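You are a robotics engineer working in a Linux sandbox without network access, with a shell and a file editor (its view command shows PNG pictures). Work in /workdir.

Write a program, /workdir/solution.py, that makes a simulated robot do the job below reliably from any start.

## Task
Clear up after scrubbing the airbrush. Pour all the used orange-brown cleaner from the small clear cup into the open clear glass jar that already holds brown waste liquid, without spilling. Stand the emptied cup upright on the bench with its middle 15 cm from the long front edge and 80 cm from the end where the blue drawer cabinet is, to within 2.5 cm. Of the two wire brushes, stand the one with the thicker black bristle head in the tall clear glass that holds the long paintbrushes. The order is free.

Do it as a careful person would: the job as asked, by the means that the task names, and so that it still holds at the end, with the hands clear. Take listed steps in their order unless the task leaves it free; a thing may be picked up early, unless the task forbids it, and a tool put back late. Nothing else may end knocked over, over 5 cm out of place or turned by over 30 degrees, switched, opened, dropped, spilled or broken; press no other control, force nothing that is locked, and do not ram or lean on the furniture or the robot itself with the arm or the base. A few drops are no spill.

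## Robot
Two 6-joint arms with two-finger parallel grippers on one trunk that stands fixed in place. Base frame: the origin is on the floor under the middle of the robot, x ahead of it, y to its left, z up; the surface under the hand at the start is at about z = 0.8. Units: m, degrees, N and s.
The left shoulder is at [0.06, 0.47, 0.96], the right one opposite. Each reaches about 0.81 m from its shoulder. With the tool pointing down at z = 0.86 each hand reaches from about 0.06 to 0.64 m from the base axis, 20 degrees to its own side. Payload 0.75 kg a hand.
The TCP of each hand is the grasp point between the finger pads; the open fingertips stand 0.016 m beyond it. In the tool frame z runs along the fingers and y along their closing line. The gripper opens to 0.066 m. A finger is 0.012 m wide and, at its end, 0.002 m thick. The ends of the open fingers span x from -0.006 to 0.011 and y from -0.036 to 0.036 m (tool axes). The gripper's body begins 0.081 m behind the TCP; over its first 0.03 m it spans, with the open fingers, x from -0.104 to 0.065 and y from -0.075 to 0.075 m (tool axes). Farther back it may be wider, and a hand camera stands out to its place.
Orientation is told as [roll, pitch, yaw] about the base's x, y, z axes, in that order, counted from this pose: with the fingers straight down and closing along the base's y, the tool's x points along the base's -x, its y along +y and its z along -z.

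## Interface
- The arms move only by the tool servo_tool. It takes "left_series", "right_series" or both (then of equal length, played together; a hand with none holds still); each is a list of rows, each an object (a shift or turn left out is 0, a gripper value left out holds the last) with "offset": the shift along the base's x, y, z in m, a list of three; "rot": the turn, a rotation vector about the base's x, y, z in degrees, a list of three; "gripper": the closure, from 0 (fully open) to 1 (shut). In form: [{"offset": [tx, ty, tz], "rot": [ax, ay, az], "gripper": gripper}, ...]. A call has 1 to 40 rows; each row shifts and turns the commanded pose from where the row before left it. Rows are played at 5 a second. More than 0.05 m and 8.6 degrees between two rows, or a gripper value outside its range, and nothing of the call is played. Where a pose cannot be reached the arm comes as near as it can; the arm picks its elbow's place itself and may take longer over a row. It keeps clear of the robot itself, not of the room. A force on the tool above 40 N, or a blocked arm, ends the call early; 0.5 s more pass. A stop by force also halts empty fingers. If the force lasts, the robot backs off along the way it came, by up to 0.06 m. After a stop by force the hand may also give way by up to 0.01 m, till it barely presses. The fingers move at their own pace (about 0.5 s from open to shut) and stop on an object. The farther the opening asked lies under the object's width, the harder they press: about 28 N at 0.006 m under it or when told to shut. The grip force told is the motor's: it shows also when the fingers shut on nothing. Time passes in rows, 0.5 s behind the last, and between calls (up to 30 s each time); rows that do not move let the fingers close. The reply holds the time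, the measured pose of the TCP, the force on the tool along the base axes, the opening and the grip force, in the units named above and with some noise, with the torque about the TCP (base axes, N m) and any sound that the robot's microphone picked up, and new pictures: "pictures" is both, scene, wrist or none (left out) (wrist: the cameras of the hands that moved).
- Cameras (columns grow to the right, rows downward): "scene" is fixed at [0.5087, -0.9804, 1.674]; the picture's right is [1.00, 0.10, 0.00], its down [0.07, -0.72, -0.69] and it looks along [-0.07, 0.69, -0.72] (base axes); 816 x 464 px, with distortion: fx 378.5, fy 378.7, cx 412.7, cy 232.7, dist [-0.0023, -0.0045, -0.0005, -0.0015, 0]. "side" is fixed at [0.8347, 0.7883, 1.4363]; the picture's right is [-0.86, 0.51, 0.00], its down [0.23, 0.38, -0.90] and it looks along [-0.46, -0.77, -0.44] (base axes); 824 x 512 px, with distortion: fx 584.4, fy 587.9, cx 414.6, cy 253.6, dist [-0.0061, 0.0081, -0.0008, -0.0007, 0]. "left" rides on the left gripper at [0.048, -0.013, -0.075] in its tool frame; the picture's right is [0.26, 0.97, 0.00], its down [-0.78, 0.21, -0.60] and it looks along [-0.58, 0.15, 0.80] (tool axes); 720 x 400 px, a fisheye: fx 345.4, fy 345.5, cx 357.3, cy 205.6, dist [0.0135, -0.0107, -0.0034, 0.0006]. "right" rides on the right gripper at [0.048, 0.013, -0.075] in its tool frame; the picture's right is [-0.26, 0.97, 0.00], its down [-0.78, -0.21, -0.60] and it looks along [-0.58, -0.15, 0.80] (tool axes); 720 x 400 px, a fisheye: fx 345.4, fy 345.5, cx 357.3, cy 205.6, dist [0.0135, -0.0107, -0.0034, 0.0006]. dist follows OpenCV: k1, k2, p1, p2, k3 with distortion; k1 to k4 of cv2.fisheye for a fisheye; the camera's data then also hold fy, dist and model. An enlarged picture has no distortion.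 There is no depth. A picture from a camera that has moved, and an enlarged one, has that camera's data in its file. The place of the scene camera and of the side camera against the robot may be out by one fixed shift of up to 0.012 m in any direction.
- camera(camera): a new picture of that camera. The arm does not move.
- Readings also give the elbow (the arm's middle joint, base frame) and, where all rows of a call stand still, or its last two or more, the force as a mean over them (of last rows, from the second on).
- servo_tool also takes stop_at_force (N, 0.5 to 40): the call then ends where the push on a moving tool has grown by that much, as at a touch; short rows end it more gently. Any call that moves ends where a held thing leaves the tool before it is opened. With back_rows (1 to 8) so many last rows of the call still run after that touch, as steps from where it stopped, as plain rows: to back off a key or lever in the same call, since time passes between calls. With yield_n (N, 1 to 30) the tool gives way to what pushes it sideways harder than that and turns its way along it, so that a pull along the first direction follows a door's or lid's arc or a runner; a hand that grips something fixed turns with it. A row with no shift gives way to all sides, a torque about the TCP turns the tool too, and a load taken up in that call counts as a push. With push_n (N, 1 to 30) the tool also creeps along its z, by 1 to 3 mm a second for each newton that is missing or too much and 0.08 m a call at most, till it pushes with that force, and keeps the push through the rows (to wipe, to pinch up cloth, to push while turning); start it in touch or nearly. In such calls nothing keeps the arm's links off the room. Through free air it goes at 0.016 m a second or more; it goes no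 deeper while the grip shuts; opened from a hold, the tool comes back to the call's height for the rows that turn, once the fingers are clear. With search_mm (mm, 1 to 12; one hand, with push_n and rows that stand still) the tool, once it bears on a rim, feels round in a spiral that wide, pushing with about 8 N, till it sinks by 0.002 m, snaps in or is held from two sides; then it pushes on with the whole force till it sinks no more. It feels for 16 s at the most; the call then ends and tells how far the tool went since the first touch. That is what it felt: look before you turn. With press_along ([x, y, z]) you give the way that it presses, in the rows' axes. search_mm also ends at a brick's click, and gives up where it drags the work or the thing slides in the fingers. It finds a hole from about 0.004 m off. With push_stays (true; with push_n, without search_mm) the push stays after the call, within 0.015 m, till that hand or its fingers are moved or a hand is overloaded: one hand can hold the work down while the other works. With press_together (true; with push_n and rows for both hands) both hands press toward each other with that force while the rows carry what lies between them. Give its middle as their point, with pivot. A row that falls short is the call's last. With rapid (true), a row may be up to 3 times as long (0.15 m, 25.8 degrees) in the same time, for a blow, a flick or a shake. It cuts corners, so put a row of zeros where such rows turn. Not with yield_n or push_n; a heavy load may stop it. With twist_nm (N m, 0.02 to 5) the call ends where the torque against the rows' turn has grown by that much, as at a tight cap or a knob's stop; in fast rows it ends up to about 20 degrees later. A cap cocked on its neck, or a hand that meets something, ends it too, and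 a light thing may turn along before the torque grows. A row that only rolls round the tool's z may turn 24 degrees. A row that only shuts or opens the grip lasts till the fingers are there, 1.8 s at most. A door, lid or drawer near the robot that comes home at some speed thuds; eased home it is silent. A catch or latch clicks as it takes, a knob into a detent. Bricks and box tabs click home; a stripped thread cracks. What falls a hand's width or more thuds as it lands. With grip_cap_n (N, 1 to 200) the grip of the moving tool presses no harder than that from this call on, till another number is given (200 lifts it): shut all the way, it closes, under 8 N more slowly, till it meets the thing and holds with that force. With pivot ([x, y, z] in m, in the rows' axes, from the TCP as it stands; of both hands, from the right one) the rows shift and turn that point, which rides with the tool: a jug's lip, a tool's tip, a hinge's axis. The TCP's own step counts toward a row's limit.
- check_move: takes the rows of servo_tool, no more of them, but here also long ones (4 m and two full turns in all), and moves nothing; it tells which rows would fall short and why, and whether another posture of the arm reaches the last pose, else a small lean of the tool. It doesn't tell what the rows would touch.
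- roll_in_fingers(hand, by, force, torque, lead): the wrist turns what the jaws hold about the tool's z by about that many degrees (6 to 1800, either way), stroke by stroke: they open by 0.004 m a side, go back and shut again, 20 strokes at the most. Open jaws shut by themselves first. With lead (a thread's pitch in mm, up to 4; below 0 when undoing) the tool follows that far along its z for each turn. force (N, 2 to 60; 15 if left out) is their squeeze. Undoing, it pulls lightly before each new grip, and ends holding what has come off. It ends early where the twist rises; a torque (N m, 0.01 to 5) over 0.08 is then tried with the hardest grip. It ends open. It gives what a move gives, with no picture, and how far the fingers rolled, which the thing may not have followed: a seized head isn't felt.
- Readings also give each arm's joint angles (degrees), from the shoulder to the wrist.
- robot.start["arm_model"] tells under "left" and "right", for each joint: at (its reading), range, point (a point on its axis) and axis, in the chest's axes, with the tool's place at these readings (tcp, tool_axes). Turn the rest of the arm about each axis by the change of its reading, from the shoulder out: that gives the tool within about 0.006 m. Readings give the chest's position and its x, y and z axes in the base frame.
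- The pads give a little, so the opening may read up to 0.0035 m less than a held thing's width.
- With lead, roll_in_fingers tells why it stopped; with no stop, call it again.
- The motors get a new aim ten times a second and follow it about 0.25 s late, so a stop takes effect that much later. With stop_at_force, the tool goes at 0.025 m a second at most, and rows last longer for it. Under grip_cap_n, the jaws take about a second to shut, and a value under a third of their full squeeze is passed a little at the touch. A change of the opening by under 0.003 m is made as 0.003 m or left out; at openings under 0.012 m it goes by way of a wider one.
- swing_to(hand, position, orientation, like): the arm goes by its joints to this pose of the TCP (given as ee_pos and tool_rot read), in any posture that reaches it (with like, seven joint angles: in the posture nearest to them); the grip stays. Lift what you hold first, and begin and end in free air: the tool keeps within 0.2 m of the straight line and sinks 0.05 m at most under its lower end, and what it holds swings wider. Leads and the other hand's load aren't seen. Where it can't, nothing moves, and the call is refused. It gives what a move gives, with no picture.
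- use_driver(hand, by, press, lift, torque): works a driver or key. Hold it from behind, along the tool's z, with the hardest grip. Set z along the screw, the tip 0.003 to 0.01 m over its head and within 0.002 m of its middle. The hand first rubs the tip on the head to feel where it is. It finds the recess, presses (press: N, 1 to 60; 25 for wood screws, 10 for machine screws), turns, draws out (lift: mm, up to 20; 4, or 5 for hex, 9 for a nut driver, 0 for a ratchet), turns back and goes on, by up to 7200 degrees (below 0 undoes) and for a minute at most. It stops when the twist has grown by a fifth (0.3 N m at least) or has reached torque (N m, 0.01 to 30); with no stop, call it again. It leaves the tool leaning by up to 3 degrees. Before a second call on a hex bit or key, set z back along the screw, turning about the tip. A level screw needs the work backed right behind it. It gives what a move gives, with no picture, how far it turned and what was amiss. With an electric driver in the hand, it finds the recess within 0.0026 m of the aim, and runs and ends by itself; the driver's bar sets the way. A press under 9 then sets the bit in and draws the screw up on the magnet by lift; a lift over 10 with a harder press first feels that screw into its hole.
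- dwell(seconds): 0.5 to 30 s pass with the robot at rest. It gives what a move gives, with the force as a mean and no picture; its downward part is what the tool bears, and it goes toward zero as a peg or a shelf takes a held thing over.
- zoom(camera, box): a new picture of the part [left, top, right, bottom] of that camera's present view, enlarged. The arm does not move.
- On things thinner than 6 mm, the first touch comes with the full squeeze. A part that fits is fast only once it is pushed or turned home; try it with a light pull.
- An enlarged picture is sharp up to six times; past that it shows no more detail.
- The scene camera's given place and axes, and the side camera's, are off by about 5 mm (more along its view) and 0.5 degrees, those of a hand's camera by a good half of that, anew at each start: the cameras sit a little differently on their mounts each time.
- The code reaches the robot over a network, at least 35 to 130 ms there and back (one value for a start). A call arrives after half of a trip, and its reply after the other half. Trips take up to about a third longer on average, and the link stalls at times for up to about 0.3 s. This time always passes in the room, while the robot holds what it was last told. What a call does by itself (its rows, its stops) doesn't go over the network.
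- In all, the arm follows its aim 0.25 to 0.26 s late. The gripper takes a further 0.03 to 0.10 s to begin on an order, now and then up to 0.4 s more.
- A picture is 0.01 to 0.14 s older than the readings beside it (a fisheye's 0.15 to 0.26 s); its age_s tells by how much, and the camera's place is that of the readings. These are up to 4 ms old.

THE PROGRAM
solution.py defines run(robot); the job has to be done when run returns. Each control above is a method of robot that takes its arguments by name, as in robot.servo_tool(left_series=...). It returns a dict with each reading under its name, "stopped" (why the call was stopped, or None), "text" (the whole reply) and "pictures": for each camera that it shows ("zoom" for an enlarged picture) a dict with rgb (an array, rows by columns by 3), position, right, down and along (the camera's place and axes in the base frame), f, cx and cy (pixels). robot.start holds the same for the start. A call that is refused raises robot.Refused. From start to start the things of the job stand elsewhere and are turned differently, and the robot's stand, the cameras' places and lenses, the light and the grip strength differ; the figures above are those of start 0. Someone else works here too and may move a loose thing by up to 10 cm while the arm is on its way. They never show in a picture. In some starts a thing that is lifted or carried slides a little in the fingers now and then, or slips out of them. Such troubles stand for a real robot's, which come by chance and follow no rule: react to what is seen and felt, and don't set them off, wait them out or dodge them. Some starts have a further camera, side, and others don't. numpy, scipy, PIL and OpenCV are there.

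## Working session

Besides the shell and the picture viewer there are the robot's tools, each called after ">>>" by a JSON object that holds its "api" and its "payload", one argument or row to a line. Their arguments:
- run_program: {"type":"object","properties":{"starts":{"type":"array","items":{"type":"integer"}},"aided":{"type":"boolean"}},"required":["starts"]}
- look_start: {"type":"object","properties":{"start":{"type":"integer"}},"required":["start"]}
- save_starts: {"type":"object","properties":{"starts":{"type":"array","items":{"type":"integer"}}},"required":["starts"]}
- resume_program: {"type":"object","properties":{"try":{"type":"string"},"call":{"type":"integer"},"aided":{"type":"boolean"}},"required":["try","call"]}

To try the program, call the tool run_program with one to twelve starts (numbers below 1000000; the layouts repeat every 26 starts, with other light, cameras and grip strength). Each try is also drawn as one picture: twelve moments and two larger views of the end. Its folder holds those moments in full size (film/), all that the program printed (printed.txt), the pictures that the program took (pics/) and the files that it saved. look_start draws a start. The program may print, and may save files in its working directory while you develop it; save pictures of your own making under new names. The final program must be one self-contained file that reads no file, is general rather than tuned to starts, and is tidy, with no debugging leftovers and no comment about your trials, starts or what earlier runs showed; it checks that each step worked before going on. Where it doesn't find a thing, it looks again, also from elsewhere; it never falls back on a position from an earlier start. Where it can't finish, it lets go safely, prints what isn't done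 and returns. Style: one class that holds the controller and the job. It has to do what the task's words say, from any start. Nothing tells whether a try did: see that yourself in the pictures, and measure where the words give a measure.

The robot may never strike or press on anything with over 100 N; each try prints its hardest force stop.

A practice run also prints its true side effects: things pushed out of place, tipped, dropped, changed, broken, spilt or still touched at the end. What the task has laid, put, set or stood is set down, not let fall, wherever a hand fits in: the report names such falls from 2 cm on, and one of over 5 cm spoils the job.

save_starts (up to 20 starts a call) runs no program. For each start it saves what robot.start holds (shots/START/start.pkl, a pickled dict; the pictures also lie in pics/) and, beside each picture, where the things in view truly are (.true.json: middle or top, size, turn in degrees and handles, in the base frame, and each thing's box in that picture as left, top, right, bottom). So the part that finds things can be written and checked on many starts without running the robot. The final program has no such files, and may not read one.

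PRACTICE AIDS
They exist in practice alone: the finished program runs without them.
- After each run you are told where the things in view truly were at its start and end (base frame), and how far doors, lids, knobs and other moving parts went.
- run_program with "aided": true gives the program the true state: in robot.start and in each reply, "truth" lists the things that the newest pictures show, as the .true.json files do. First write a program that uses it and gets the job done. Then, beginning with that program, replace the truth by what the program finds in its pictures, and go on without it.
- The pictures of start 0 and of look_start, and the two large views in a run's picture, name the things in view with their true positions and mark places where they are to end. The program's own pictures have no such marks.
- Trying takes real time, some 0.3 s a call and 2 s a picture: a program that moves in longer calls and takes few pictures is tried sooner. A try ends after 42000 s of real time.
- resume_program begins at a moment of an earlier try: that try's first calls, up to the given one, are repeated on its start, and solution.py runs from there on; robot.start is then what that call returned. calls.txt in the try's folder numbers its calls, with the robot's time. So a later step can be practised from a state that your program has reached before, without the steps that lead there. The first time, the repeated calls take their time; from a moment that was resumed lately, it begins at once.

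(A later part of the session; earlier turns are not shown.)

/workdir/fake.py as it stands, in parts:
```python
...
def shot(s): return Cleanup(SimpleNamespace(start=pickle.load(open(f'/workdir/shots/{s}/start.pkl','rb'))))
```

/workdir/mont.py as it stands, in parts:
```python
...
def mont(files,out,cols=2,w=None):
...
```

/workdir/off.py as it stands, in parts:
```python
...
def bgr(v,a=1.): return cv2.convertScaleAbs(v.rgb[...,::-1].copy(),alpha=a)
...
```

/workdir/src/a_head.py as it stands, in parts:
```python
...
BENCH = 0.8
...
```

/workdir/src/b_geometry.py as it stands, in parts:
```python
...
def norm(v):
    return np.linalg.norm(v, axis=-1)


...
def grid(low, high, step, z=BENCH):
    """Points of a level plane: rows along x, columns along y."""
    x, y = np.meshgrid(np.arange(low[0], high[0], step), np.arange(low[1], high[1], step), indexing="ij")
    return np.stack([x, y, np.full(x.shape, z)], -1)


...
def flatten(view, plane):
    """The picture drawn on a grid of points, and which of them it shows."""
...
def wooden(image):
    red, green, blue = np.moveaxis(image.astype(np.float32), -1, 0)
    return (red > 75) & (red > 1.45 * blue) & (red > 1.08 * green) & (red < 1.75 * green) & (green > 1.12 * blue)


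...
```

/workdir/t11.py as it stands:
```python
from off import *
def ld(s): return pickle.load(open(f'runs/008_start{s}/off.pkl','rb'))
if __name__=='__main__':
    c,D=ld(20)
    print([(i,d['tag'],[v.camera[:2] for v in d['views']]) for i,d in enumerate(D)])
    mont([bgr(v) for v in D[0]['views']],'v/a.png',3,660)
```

View /workdir/v/a.png

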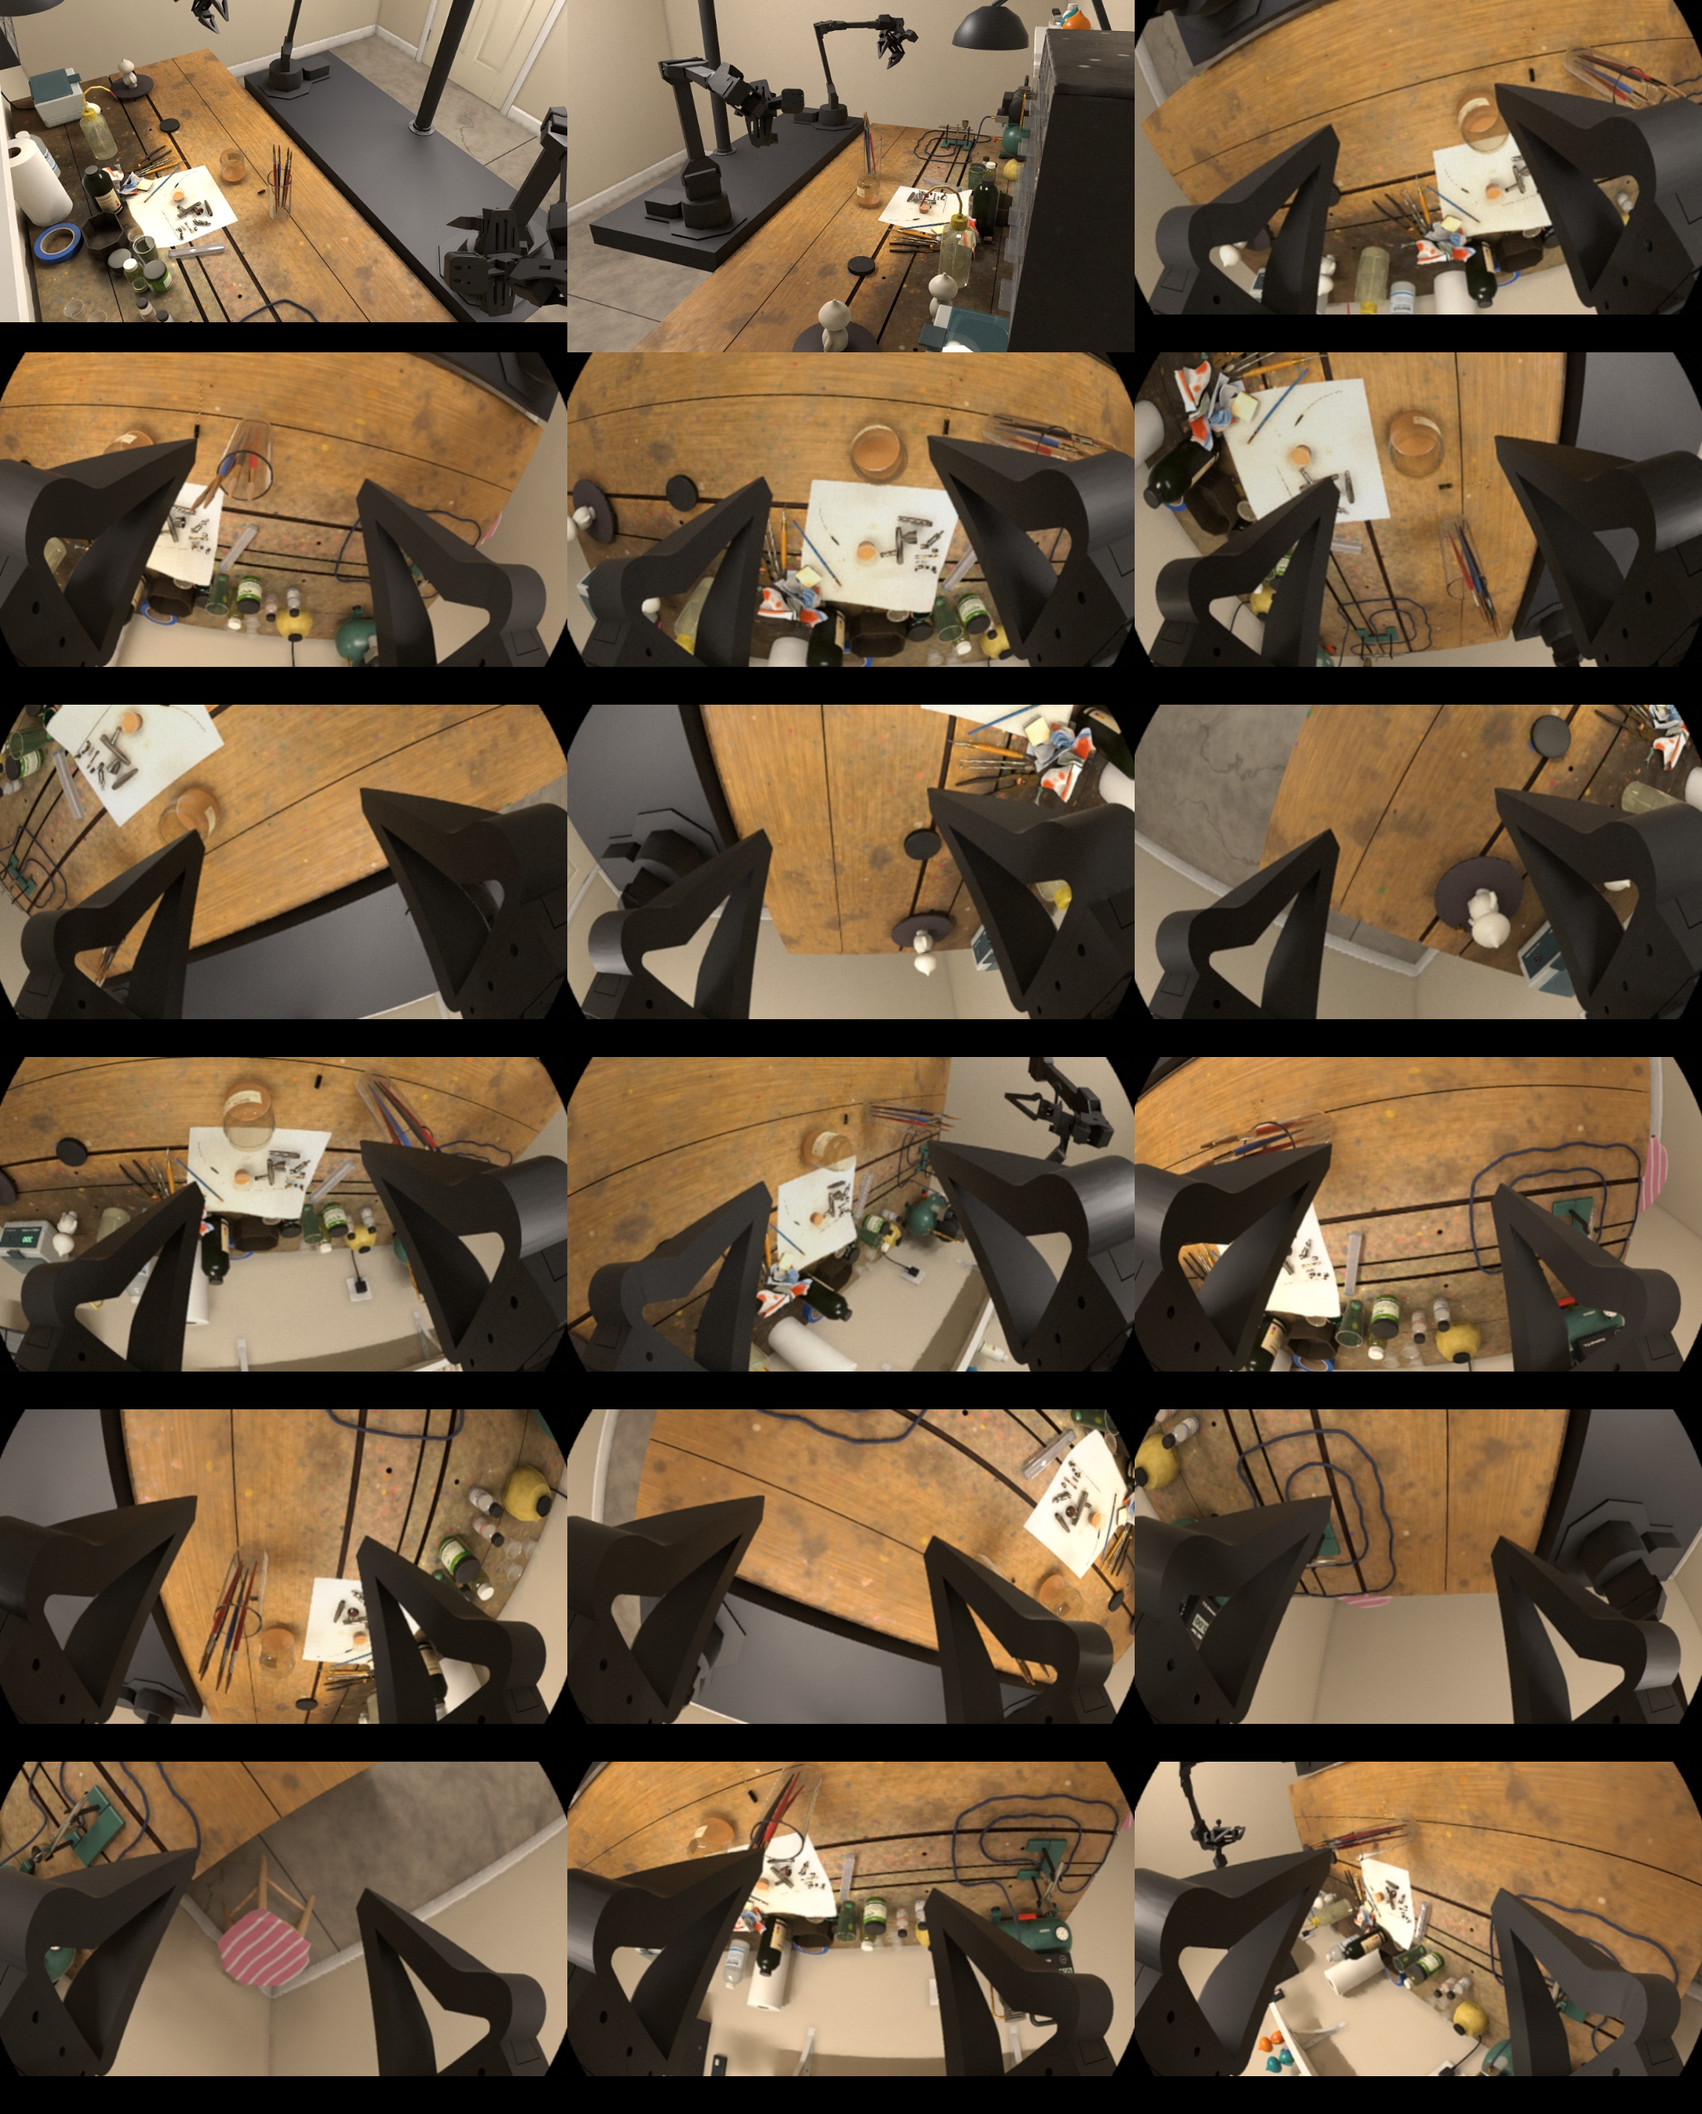

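```bash
cd /workdir && cat > t12.py <<'E'
from t11 import *
ims=[]
for s in (2,3,6,20):
    c,D=ld(s);W=D[0]['views'];P=c.plane;t=time.time()
    F=[flatten(v,P) for v in W]
    w=[(seen*((v.place[2]-BENCH)*v.focal[0]/norm(P-v.place)**2)**2).astype(np.float32) for (im,seen),v in zip(F,W)]
    wood=sum(wooden(im)*x for (im,_),x in zip(F,w))/(sum(w)+1e-9)
    mean=sum(im*x[...,None] for (im,_),x in zip(F,w))/(sum(w)[...,None]+1e-9)
    print(time.time()-t)
    ims+=[mean[...,::-1].astype(np.uint8).copy(),cv2.cvtColor((wood*255).astype(np.uint8),cv2.COLOR_GRAY2BGR)]
mont(ims,'v/a.png',2,950)
E
python3 t12.py
```

```text
1.0560600757598877
1.050133466720581
0.8763546943664551
0.9158246517181396
```

View /workdir/v/a.png

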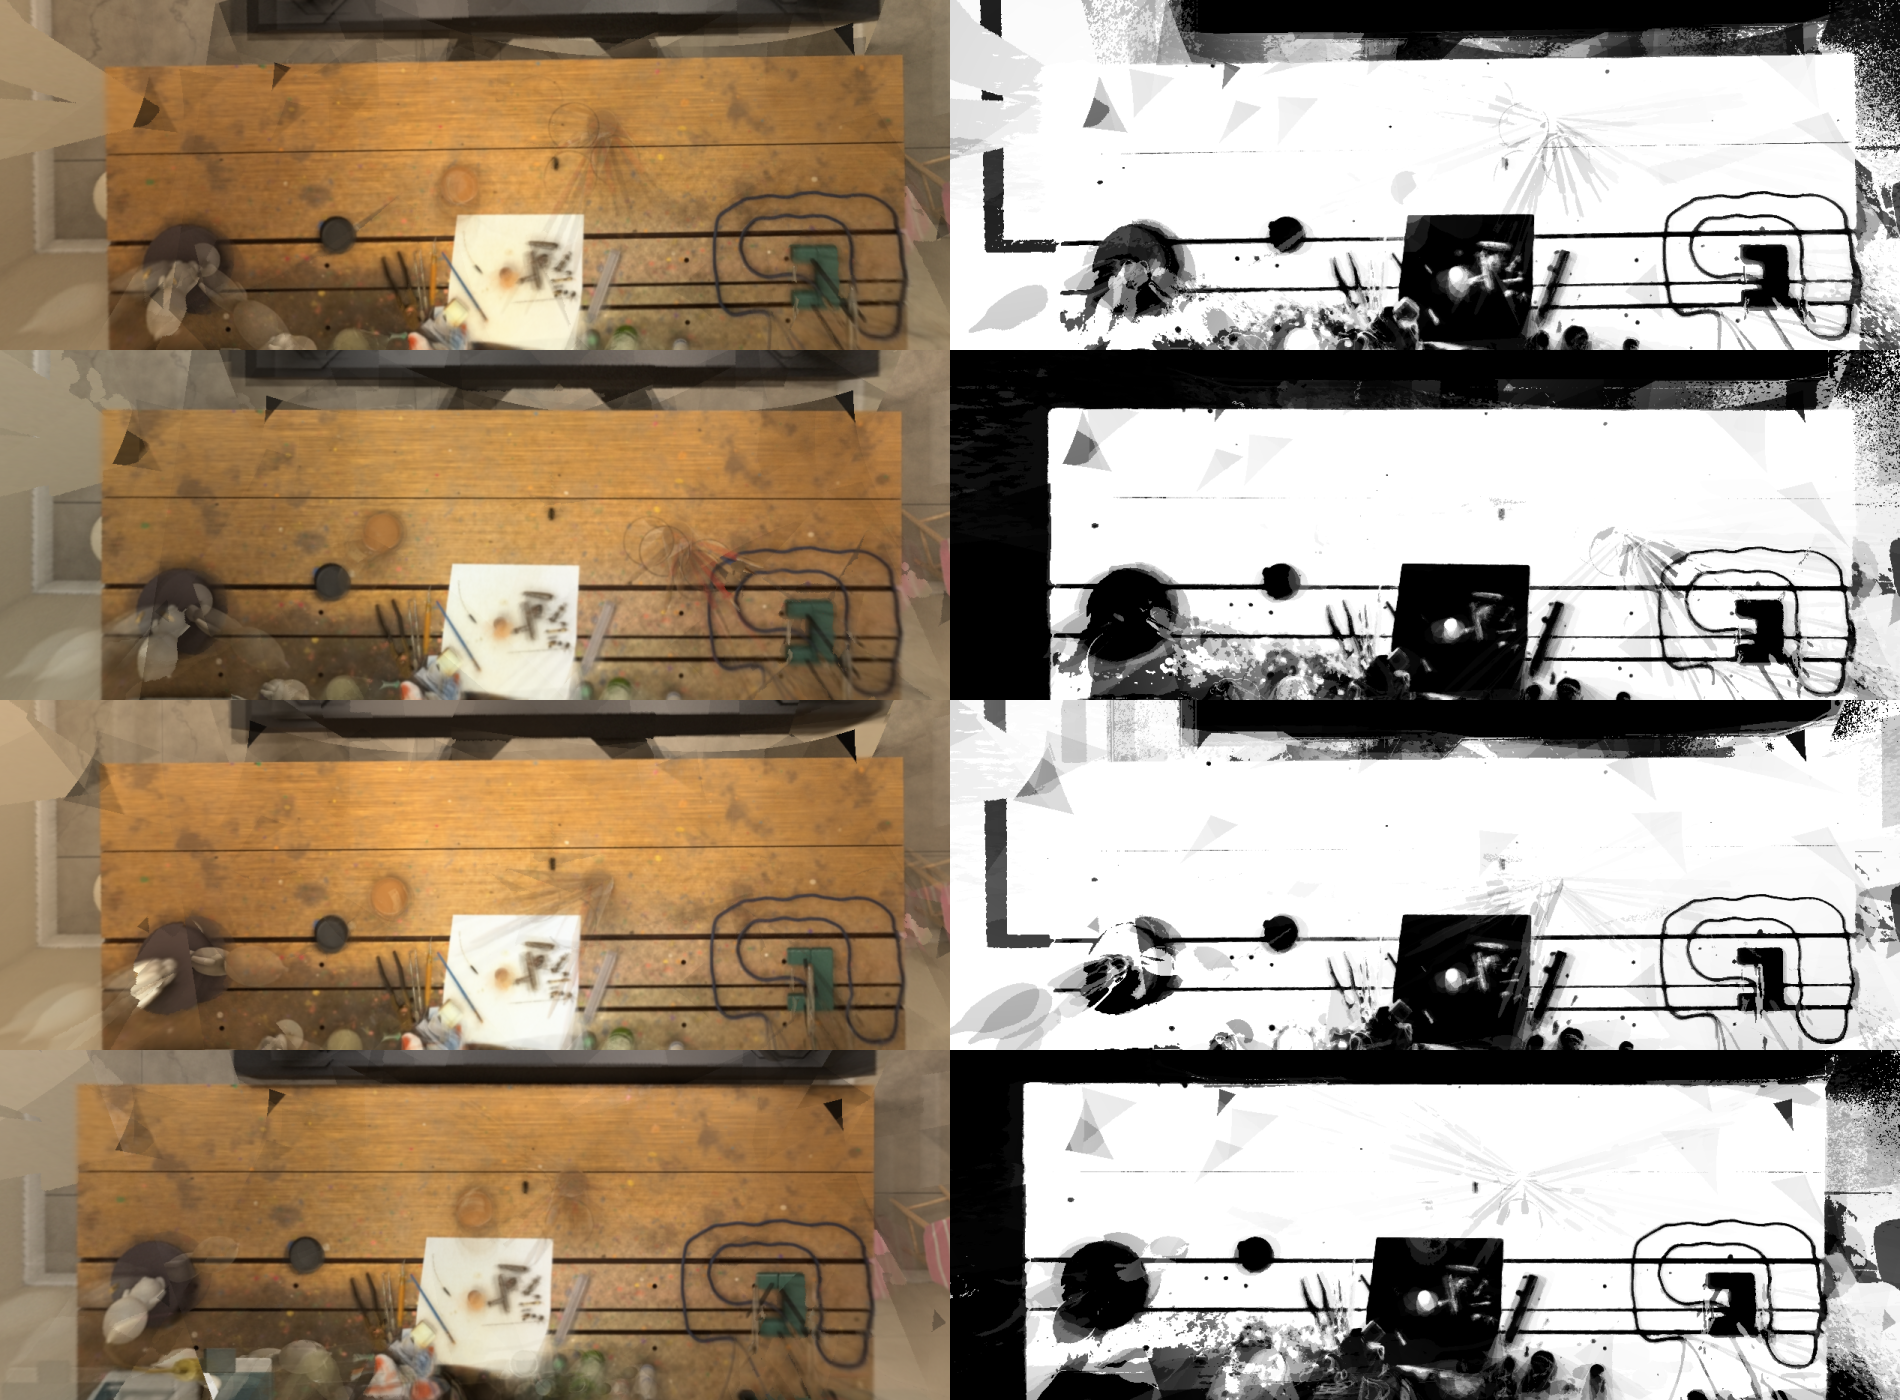

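```bash
cd /workdir && cat > t13.py <<'E'
from t11 import *
ims=[]
for s in (2,3,6,20):
    c,D=ld(s);W=D[0]['views']
    for v in (W[8],W[14],W[4]):
        im=bgr(v,1.3);im[v.free==0,1]=160;ims.append(im)
mont(ims,'v/a.png',3,640)
for s in range(26):
    c=shot(s);o=f'{s}'
    for n,v in c.first.items():
        im,seen=flatten(v,grid((.28,-.5),(.48,.5),.004));m=np.median(im[seen],0);o+=f' | {n} {m} {np.round(m/m[1],2)[[0,2]]}'
    print(o)
E
python3 t13.py
```

```text
0 | scene [171. 116.  60.] [1.47 0.52] | right [205. 149.  76.] [1.38 0.51] | left [205. 150.  84.] [1.37 0.56] | side [194. 136.  76.] [1.43 0.56]
1 | scene [214. 148.  81.] [1.45 0.55] | right [217. 156.  83.] [1.39 0.53] | left [225. 161.  87.] [1.4  0.54] | side [192. 137.  76.] [1.4  0.55]
2 | scene [157. 109.  57.] [1.44 0.52] | right [182. 125.  61.] [1.46 0.49] | left [177. 128.  66.] [1.38 0.52] | side [148. 102.  54.] [1.45 0.53]
3 | scene [164. 117.  63.] [1.4  0.54] | right [178. 132.  70.] [1.35 0.53] | left [194. 138.  71.] [1.41 0.51] | side [149. 104.  52.] [1.43 0.5 ]
4 | scene [180. 129.  71.] [1.4  0.55] | right [204. 145.  73.] [1.41 0.5 ] | left [169. 123.  62.] [1.37 0.5 ] | side [145. 102.  54.] [1.42 0.53]
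5 | scene [174. 119.  62.] [1.46 0.52] | right [180. 123.  62.] [1.46 0.5 ] | left [202. 143.  74.] [1.41 0.52] | side [162. 108.  55.] [1.5  0.51]
6 | scene [194. 139.  75.] [1.4  0.54] | right [222. 160.  84.] [1.39 0.52] | left [207.  150.5  83. ] [1.38 0.55] | side [186. 131.  70.] [1.42 0.53]
7 | scene [170. 122.  68.] [1.39 0.56] | right [218. 156.  78.] [1.4 0.5] | left [249. 169.  83.] [1.47 0.49] | side [177. 115.  55.] [1.54 0.48]
8 | scene [184. 128.  70.] [1.44 0.55] | right [188. 132.  70.] [1.42 0.53] | left [198. 138.  72.] [1.43 0.52] | side [146. 103.  53.] [1.42 0.51]
9 | scene [173. 129.  75.] [1.34 0.58] | right [176. 118.  60.] [1.49 0.51] | left [189. 130.  68.] [1.45 0.52] | side [161. 109.  58.] [1.48 0.53]
10 | scene [191. 136.  73.] [1.4  0.54] | right [226. 162.  81.] [1.4 0.5] | left [210. 150.  74.] [1.4  0.49] | side [187. 130.  67.] [1.44 0.52]
11 | scene [206. 138.  71.] [1.49 0.51] | right [182. 130.  66.] [1.4  0.51] | left [190. 135.  77.] [1.41 0.57] | side [152. 113.  60.] [1.35 0.53]
12 | scene [177. 120.  64.] [1.48 0.53] | right [227. 157.  81.] [1.45 0.52] | left [223. 151.  76.] [1.48 0.5 ] | side [235. 163.  93.] [1.44 0.57]
13 | scene [158. 107.  56.] [1.48 0.52] | right [220. 159.  86.] [1.38 0.54] | left [204. 148.  84.] [1.38 0.57] | side [163. 120.  67.] [1.36 0.56]
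14 | scene [181. 125.  68.] [1.45 0.54] | right [217. 155.  82.] [1.4  0.53] | left [175. 123.  63.] [1.42 0.51] | side [170. 120.  69.] [1.42 0.57]
15 | scene [188. 132.  72.] [1.42 0.55] | right [195. 137.  73.] [1.42 0.53] | left [208. 149.  81.] [1.4  0.54] | side [150. 104.  54.] [1.44 0.52]
16 | scene [201.  141.5  76. ] [1.42 0.54] | right [206. 148.  83.] [1.39 0.56] | left [230. 169. 101.] [1.36 0.6 ] | side [184. 143.  86.] [1.29 0.6 ]
17 | scene [191. 136.  72.] [1.4  0.53] | right [222. 151.  75.] [1.47 0.5 ] | left [186. 137.  70.] [1.36 0.51] | side [192. 132.  69.] [1.45 0.52]
18 | scene [177. 124.  67.] [1.43 0.54] | right [198. 137.  71.] [1.45 0.52] | left [207. 136.  71.] [1.52 0.52] | side [171. 120.  63.] [1.42 0.52]
19 | scene [197. 139.  79.] [1.42 0.57] | right [178. 131.  72.] [1.36 0.55] | left [207. 152.  87.] [1.36 0.57] | side [212. 150.  82.] [1.41 0.55]
20 | scene [188. 140.  83.] [1.34 0.59] | right [171. 125.  68.] [1.37 0.54] | left [178. 126.  67.] [1.41 0.53] | side [167. 121.  70.] [1.38 0.58]
21 | scene [184. 127.  67.] [1.45 0.53] | right [196. 151.  82.] [1.3  0.54] | left [208. 153.  85.] [1.36 0.56] | side [195. 140.  75.] [1.39 0.54]
22 | scene [196. 136.  72.] [1.44 0.53] | right [225. 158.  82.] [1.42 0.52] | left [228. 160.  79.] [1.42 0.49] | side [180. 125.  64.] [1.44 0.51]
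23 | scene [159. 112.  61.] [1.42 0.54] | right [220. 148.  77.] [1.49 0.52] | left [197. 144.  76.] [1.37 0.53] | side [145. 101.  53.] [1.44 0.52]
24 | scene [188. 127.  67.] [1.48 0.53] | right [221. 148.  74.] [1.49 0.5 ] | left [203. 144.  79.] [1.41 0.55] | side [207. 138.  70.] [1.5  0.51]
25 | scene [165. 117.  61.] [1.41 0.52] | right [220. 156.  81.] [1.41 0.52] | left [211. 149.  78.] [1.42 0.52] | side [165. 114.  58.] [1.45 0.51]
```

View /workdir/v/a.png

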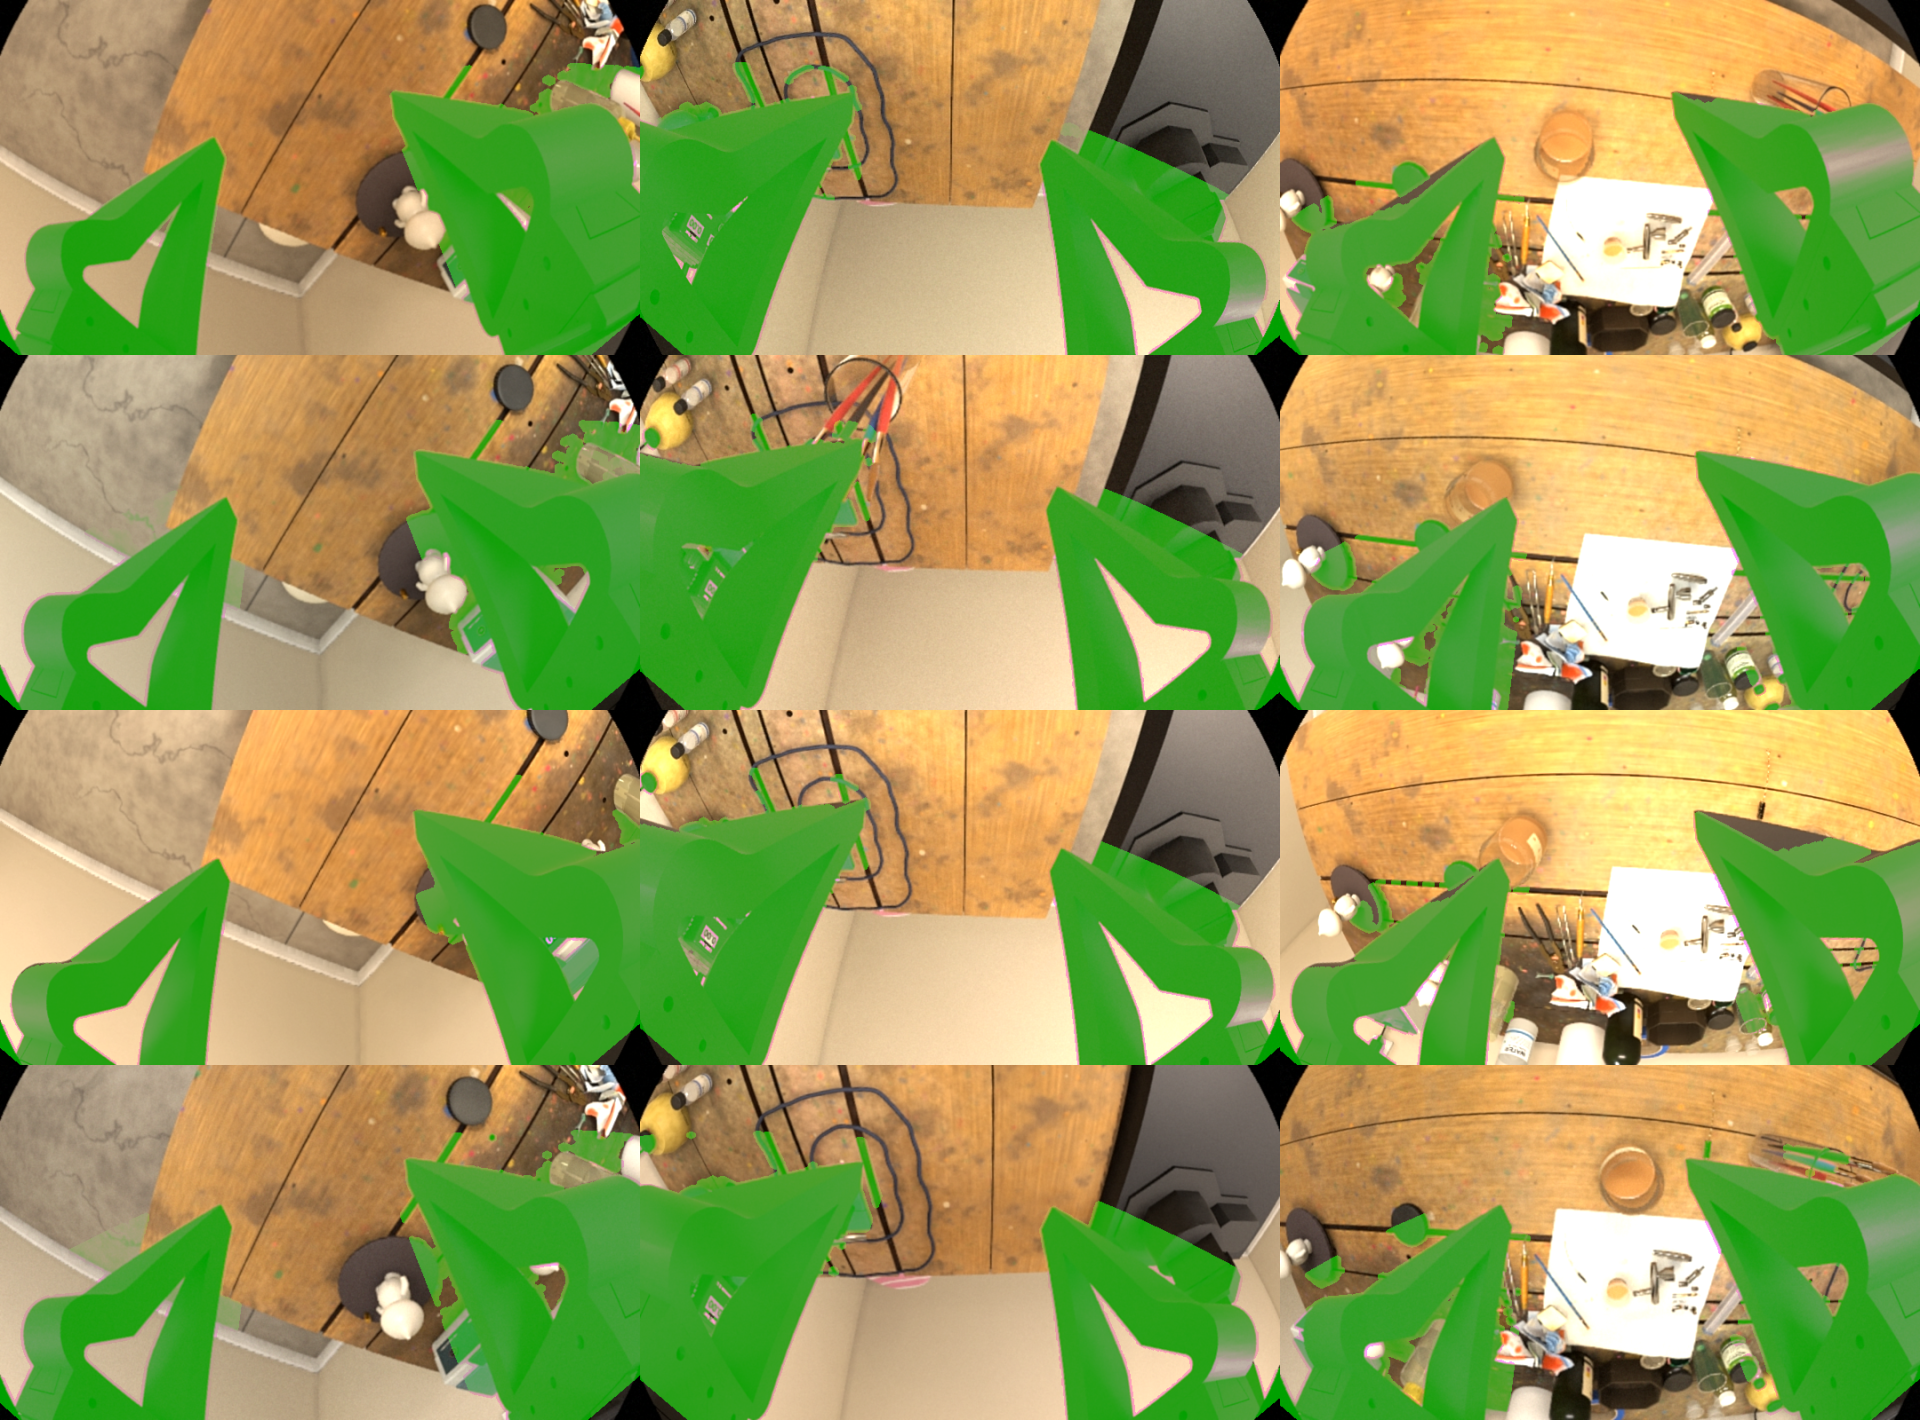

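```bash
cd /workdir && cat > t13.py <<'E'
from t11 import *
import sys
c,D=ld(int(sys.argv[1]));ims=[]
for d in D:
    if d['tag'] in sys.argv[2:]:
        for v in d['views']:
            im=bgr(v);k=400/max(im.shape[:2]);im=cv2.resize(im,None,fx=k,fy=k,interpolation=cv2.INTER_AREA);o=np.zeros((400,400,3),np.uint8);o[:im.shape[0],:im.shape[1]]=im[:400,:400];ims.append(o)
        print(d['tag'],[(v.camera,v.rgb.shape[:2],int(v.focal[0])) for v in d['views']])
mont(ims,'v/a.png',4,400)
E
python3 t13.py 6 'confirm brush'
```

```text
confirm brush [('scene', (459, 816), 2753), ('right', (720, 720), 2101), ('left', (720, 720), 2241), ('side', (511, 824), 4481)]
confirm brush [('scene', (459, 816), 2753), ('right', (720, 720), 589), ('left', (720, 720), 2183), ('side', (511, 824), 4481)]
confirm brush [('scene', (459, 816), 2753), ('right', (720, 720), 434), ('left', (720, 720), 2183), ('side', (511, 824), 4481)]
confirm brush [('scene', (459, 816), 2715), ('right', (720, 720), 529), ('left', (720, 720), 2198), ('side', (511, 824), 4190)]
confirm brush [('scene', (459, 816), 2715), ('right', (720, 720), 462), ('left', (720, 720), 2434), ('side', (511, 824), 4142)]
confirm brush [('scene', (459, 816), 2715), ('right', (720, 720), 250), ('left', (720, 720), 2460), ('side', (511, 824), 4142)]
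```

View /workdir/v/a.png

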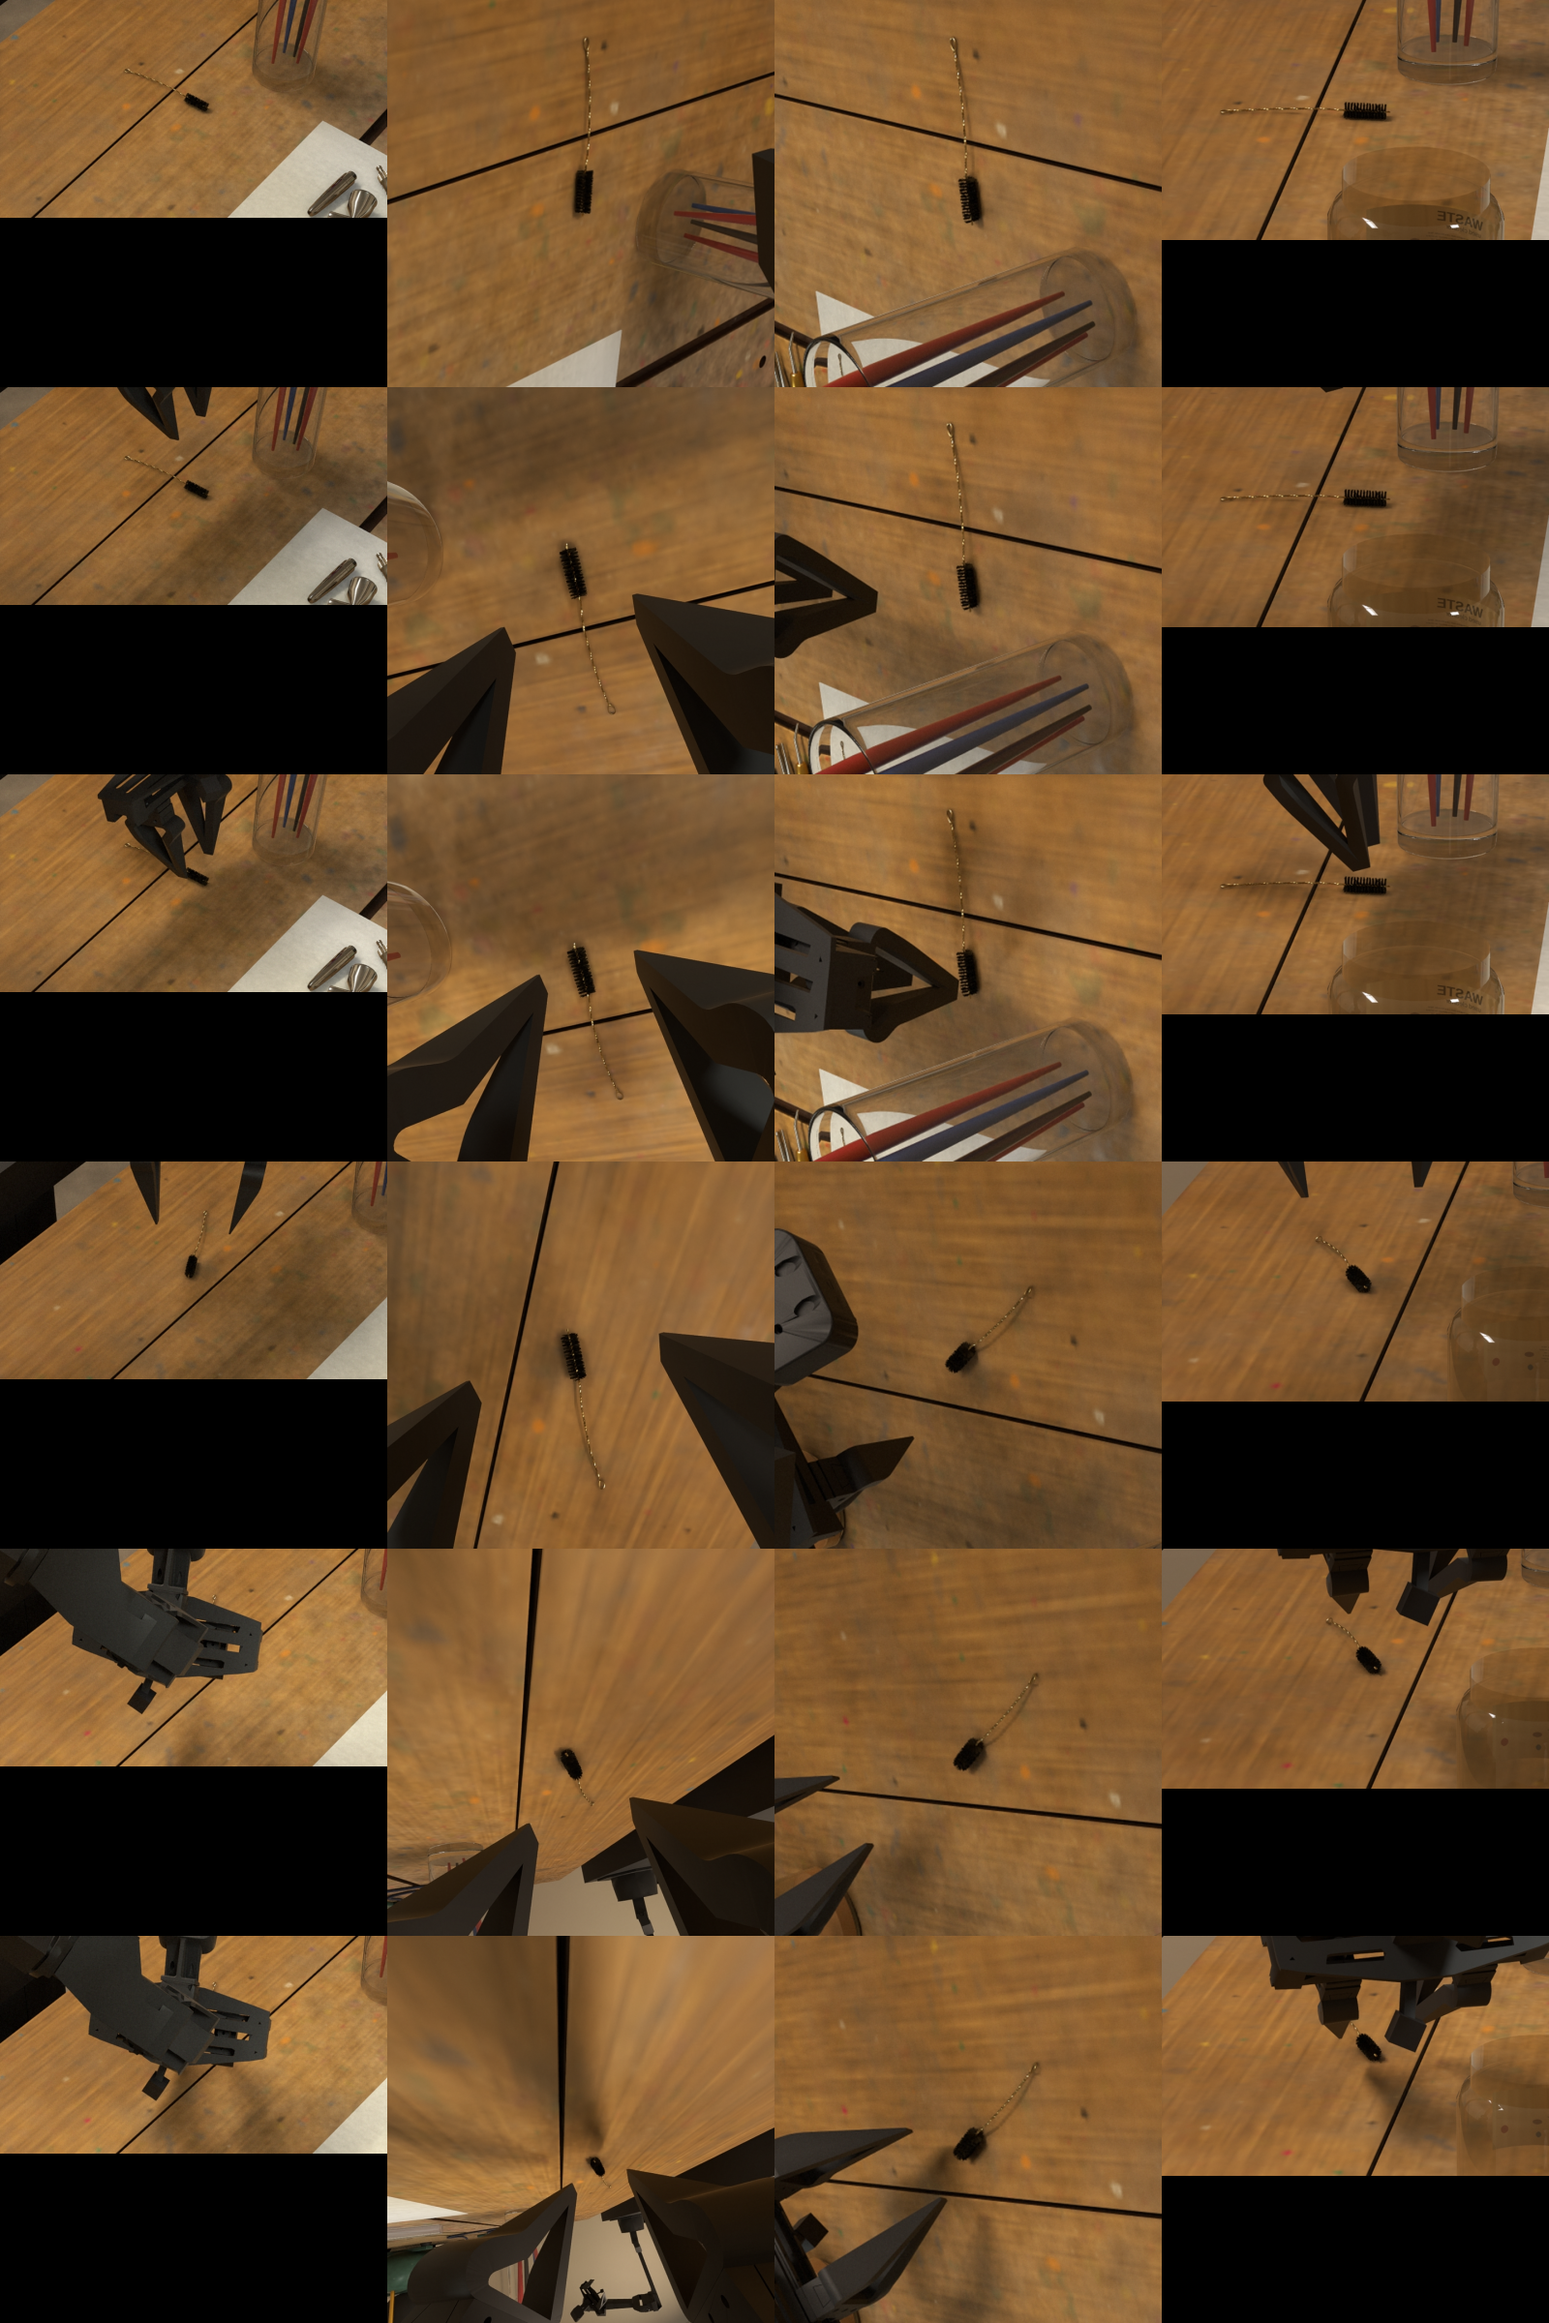

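```bash
cd /workdir && python3 t13.py 3 'hand brush' 'after brush' 'top brush' 'confirm glass'
```

```text
confirm glass [('scene', (459, 816), 1893), ('right', (720, 720), 1746), ('left', (720, 720), 1255), ('side', (511, 824), 3160)]
confirm glass [('scene', (459, 816), 1893), ('right', (720, 720), 1873), ('left', (720, 720), 868), ('side', (511, 824), 3160)]
hand brush [('scene', (459, 816), 2425), ('right', (720, 720), 2419), ('left', (720, 720), 591), ('side', (511, 824), 4635)]
confirm glass [('scene', (459, 816), 1893), ('right', (720, 720), 1871), ('left', (720, 720), 870), ('side', (511, 824), 3160)]
hand brush [('scene', (459, 816), 2497), ('right', (720, 720), 2537), ('left', (720, 720), 598), ('side', (511, 824), 4759)]
after brush [('scene', (459, 816), 1893), ('right', (720, 720), 1871), ('left', (720, 720), 887), ('side', (511, 824), 3160)]
top brush [('left', (720, 720), 1330)]
top brush [('left', (720, 720), 1315)]
```

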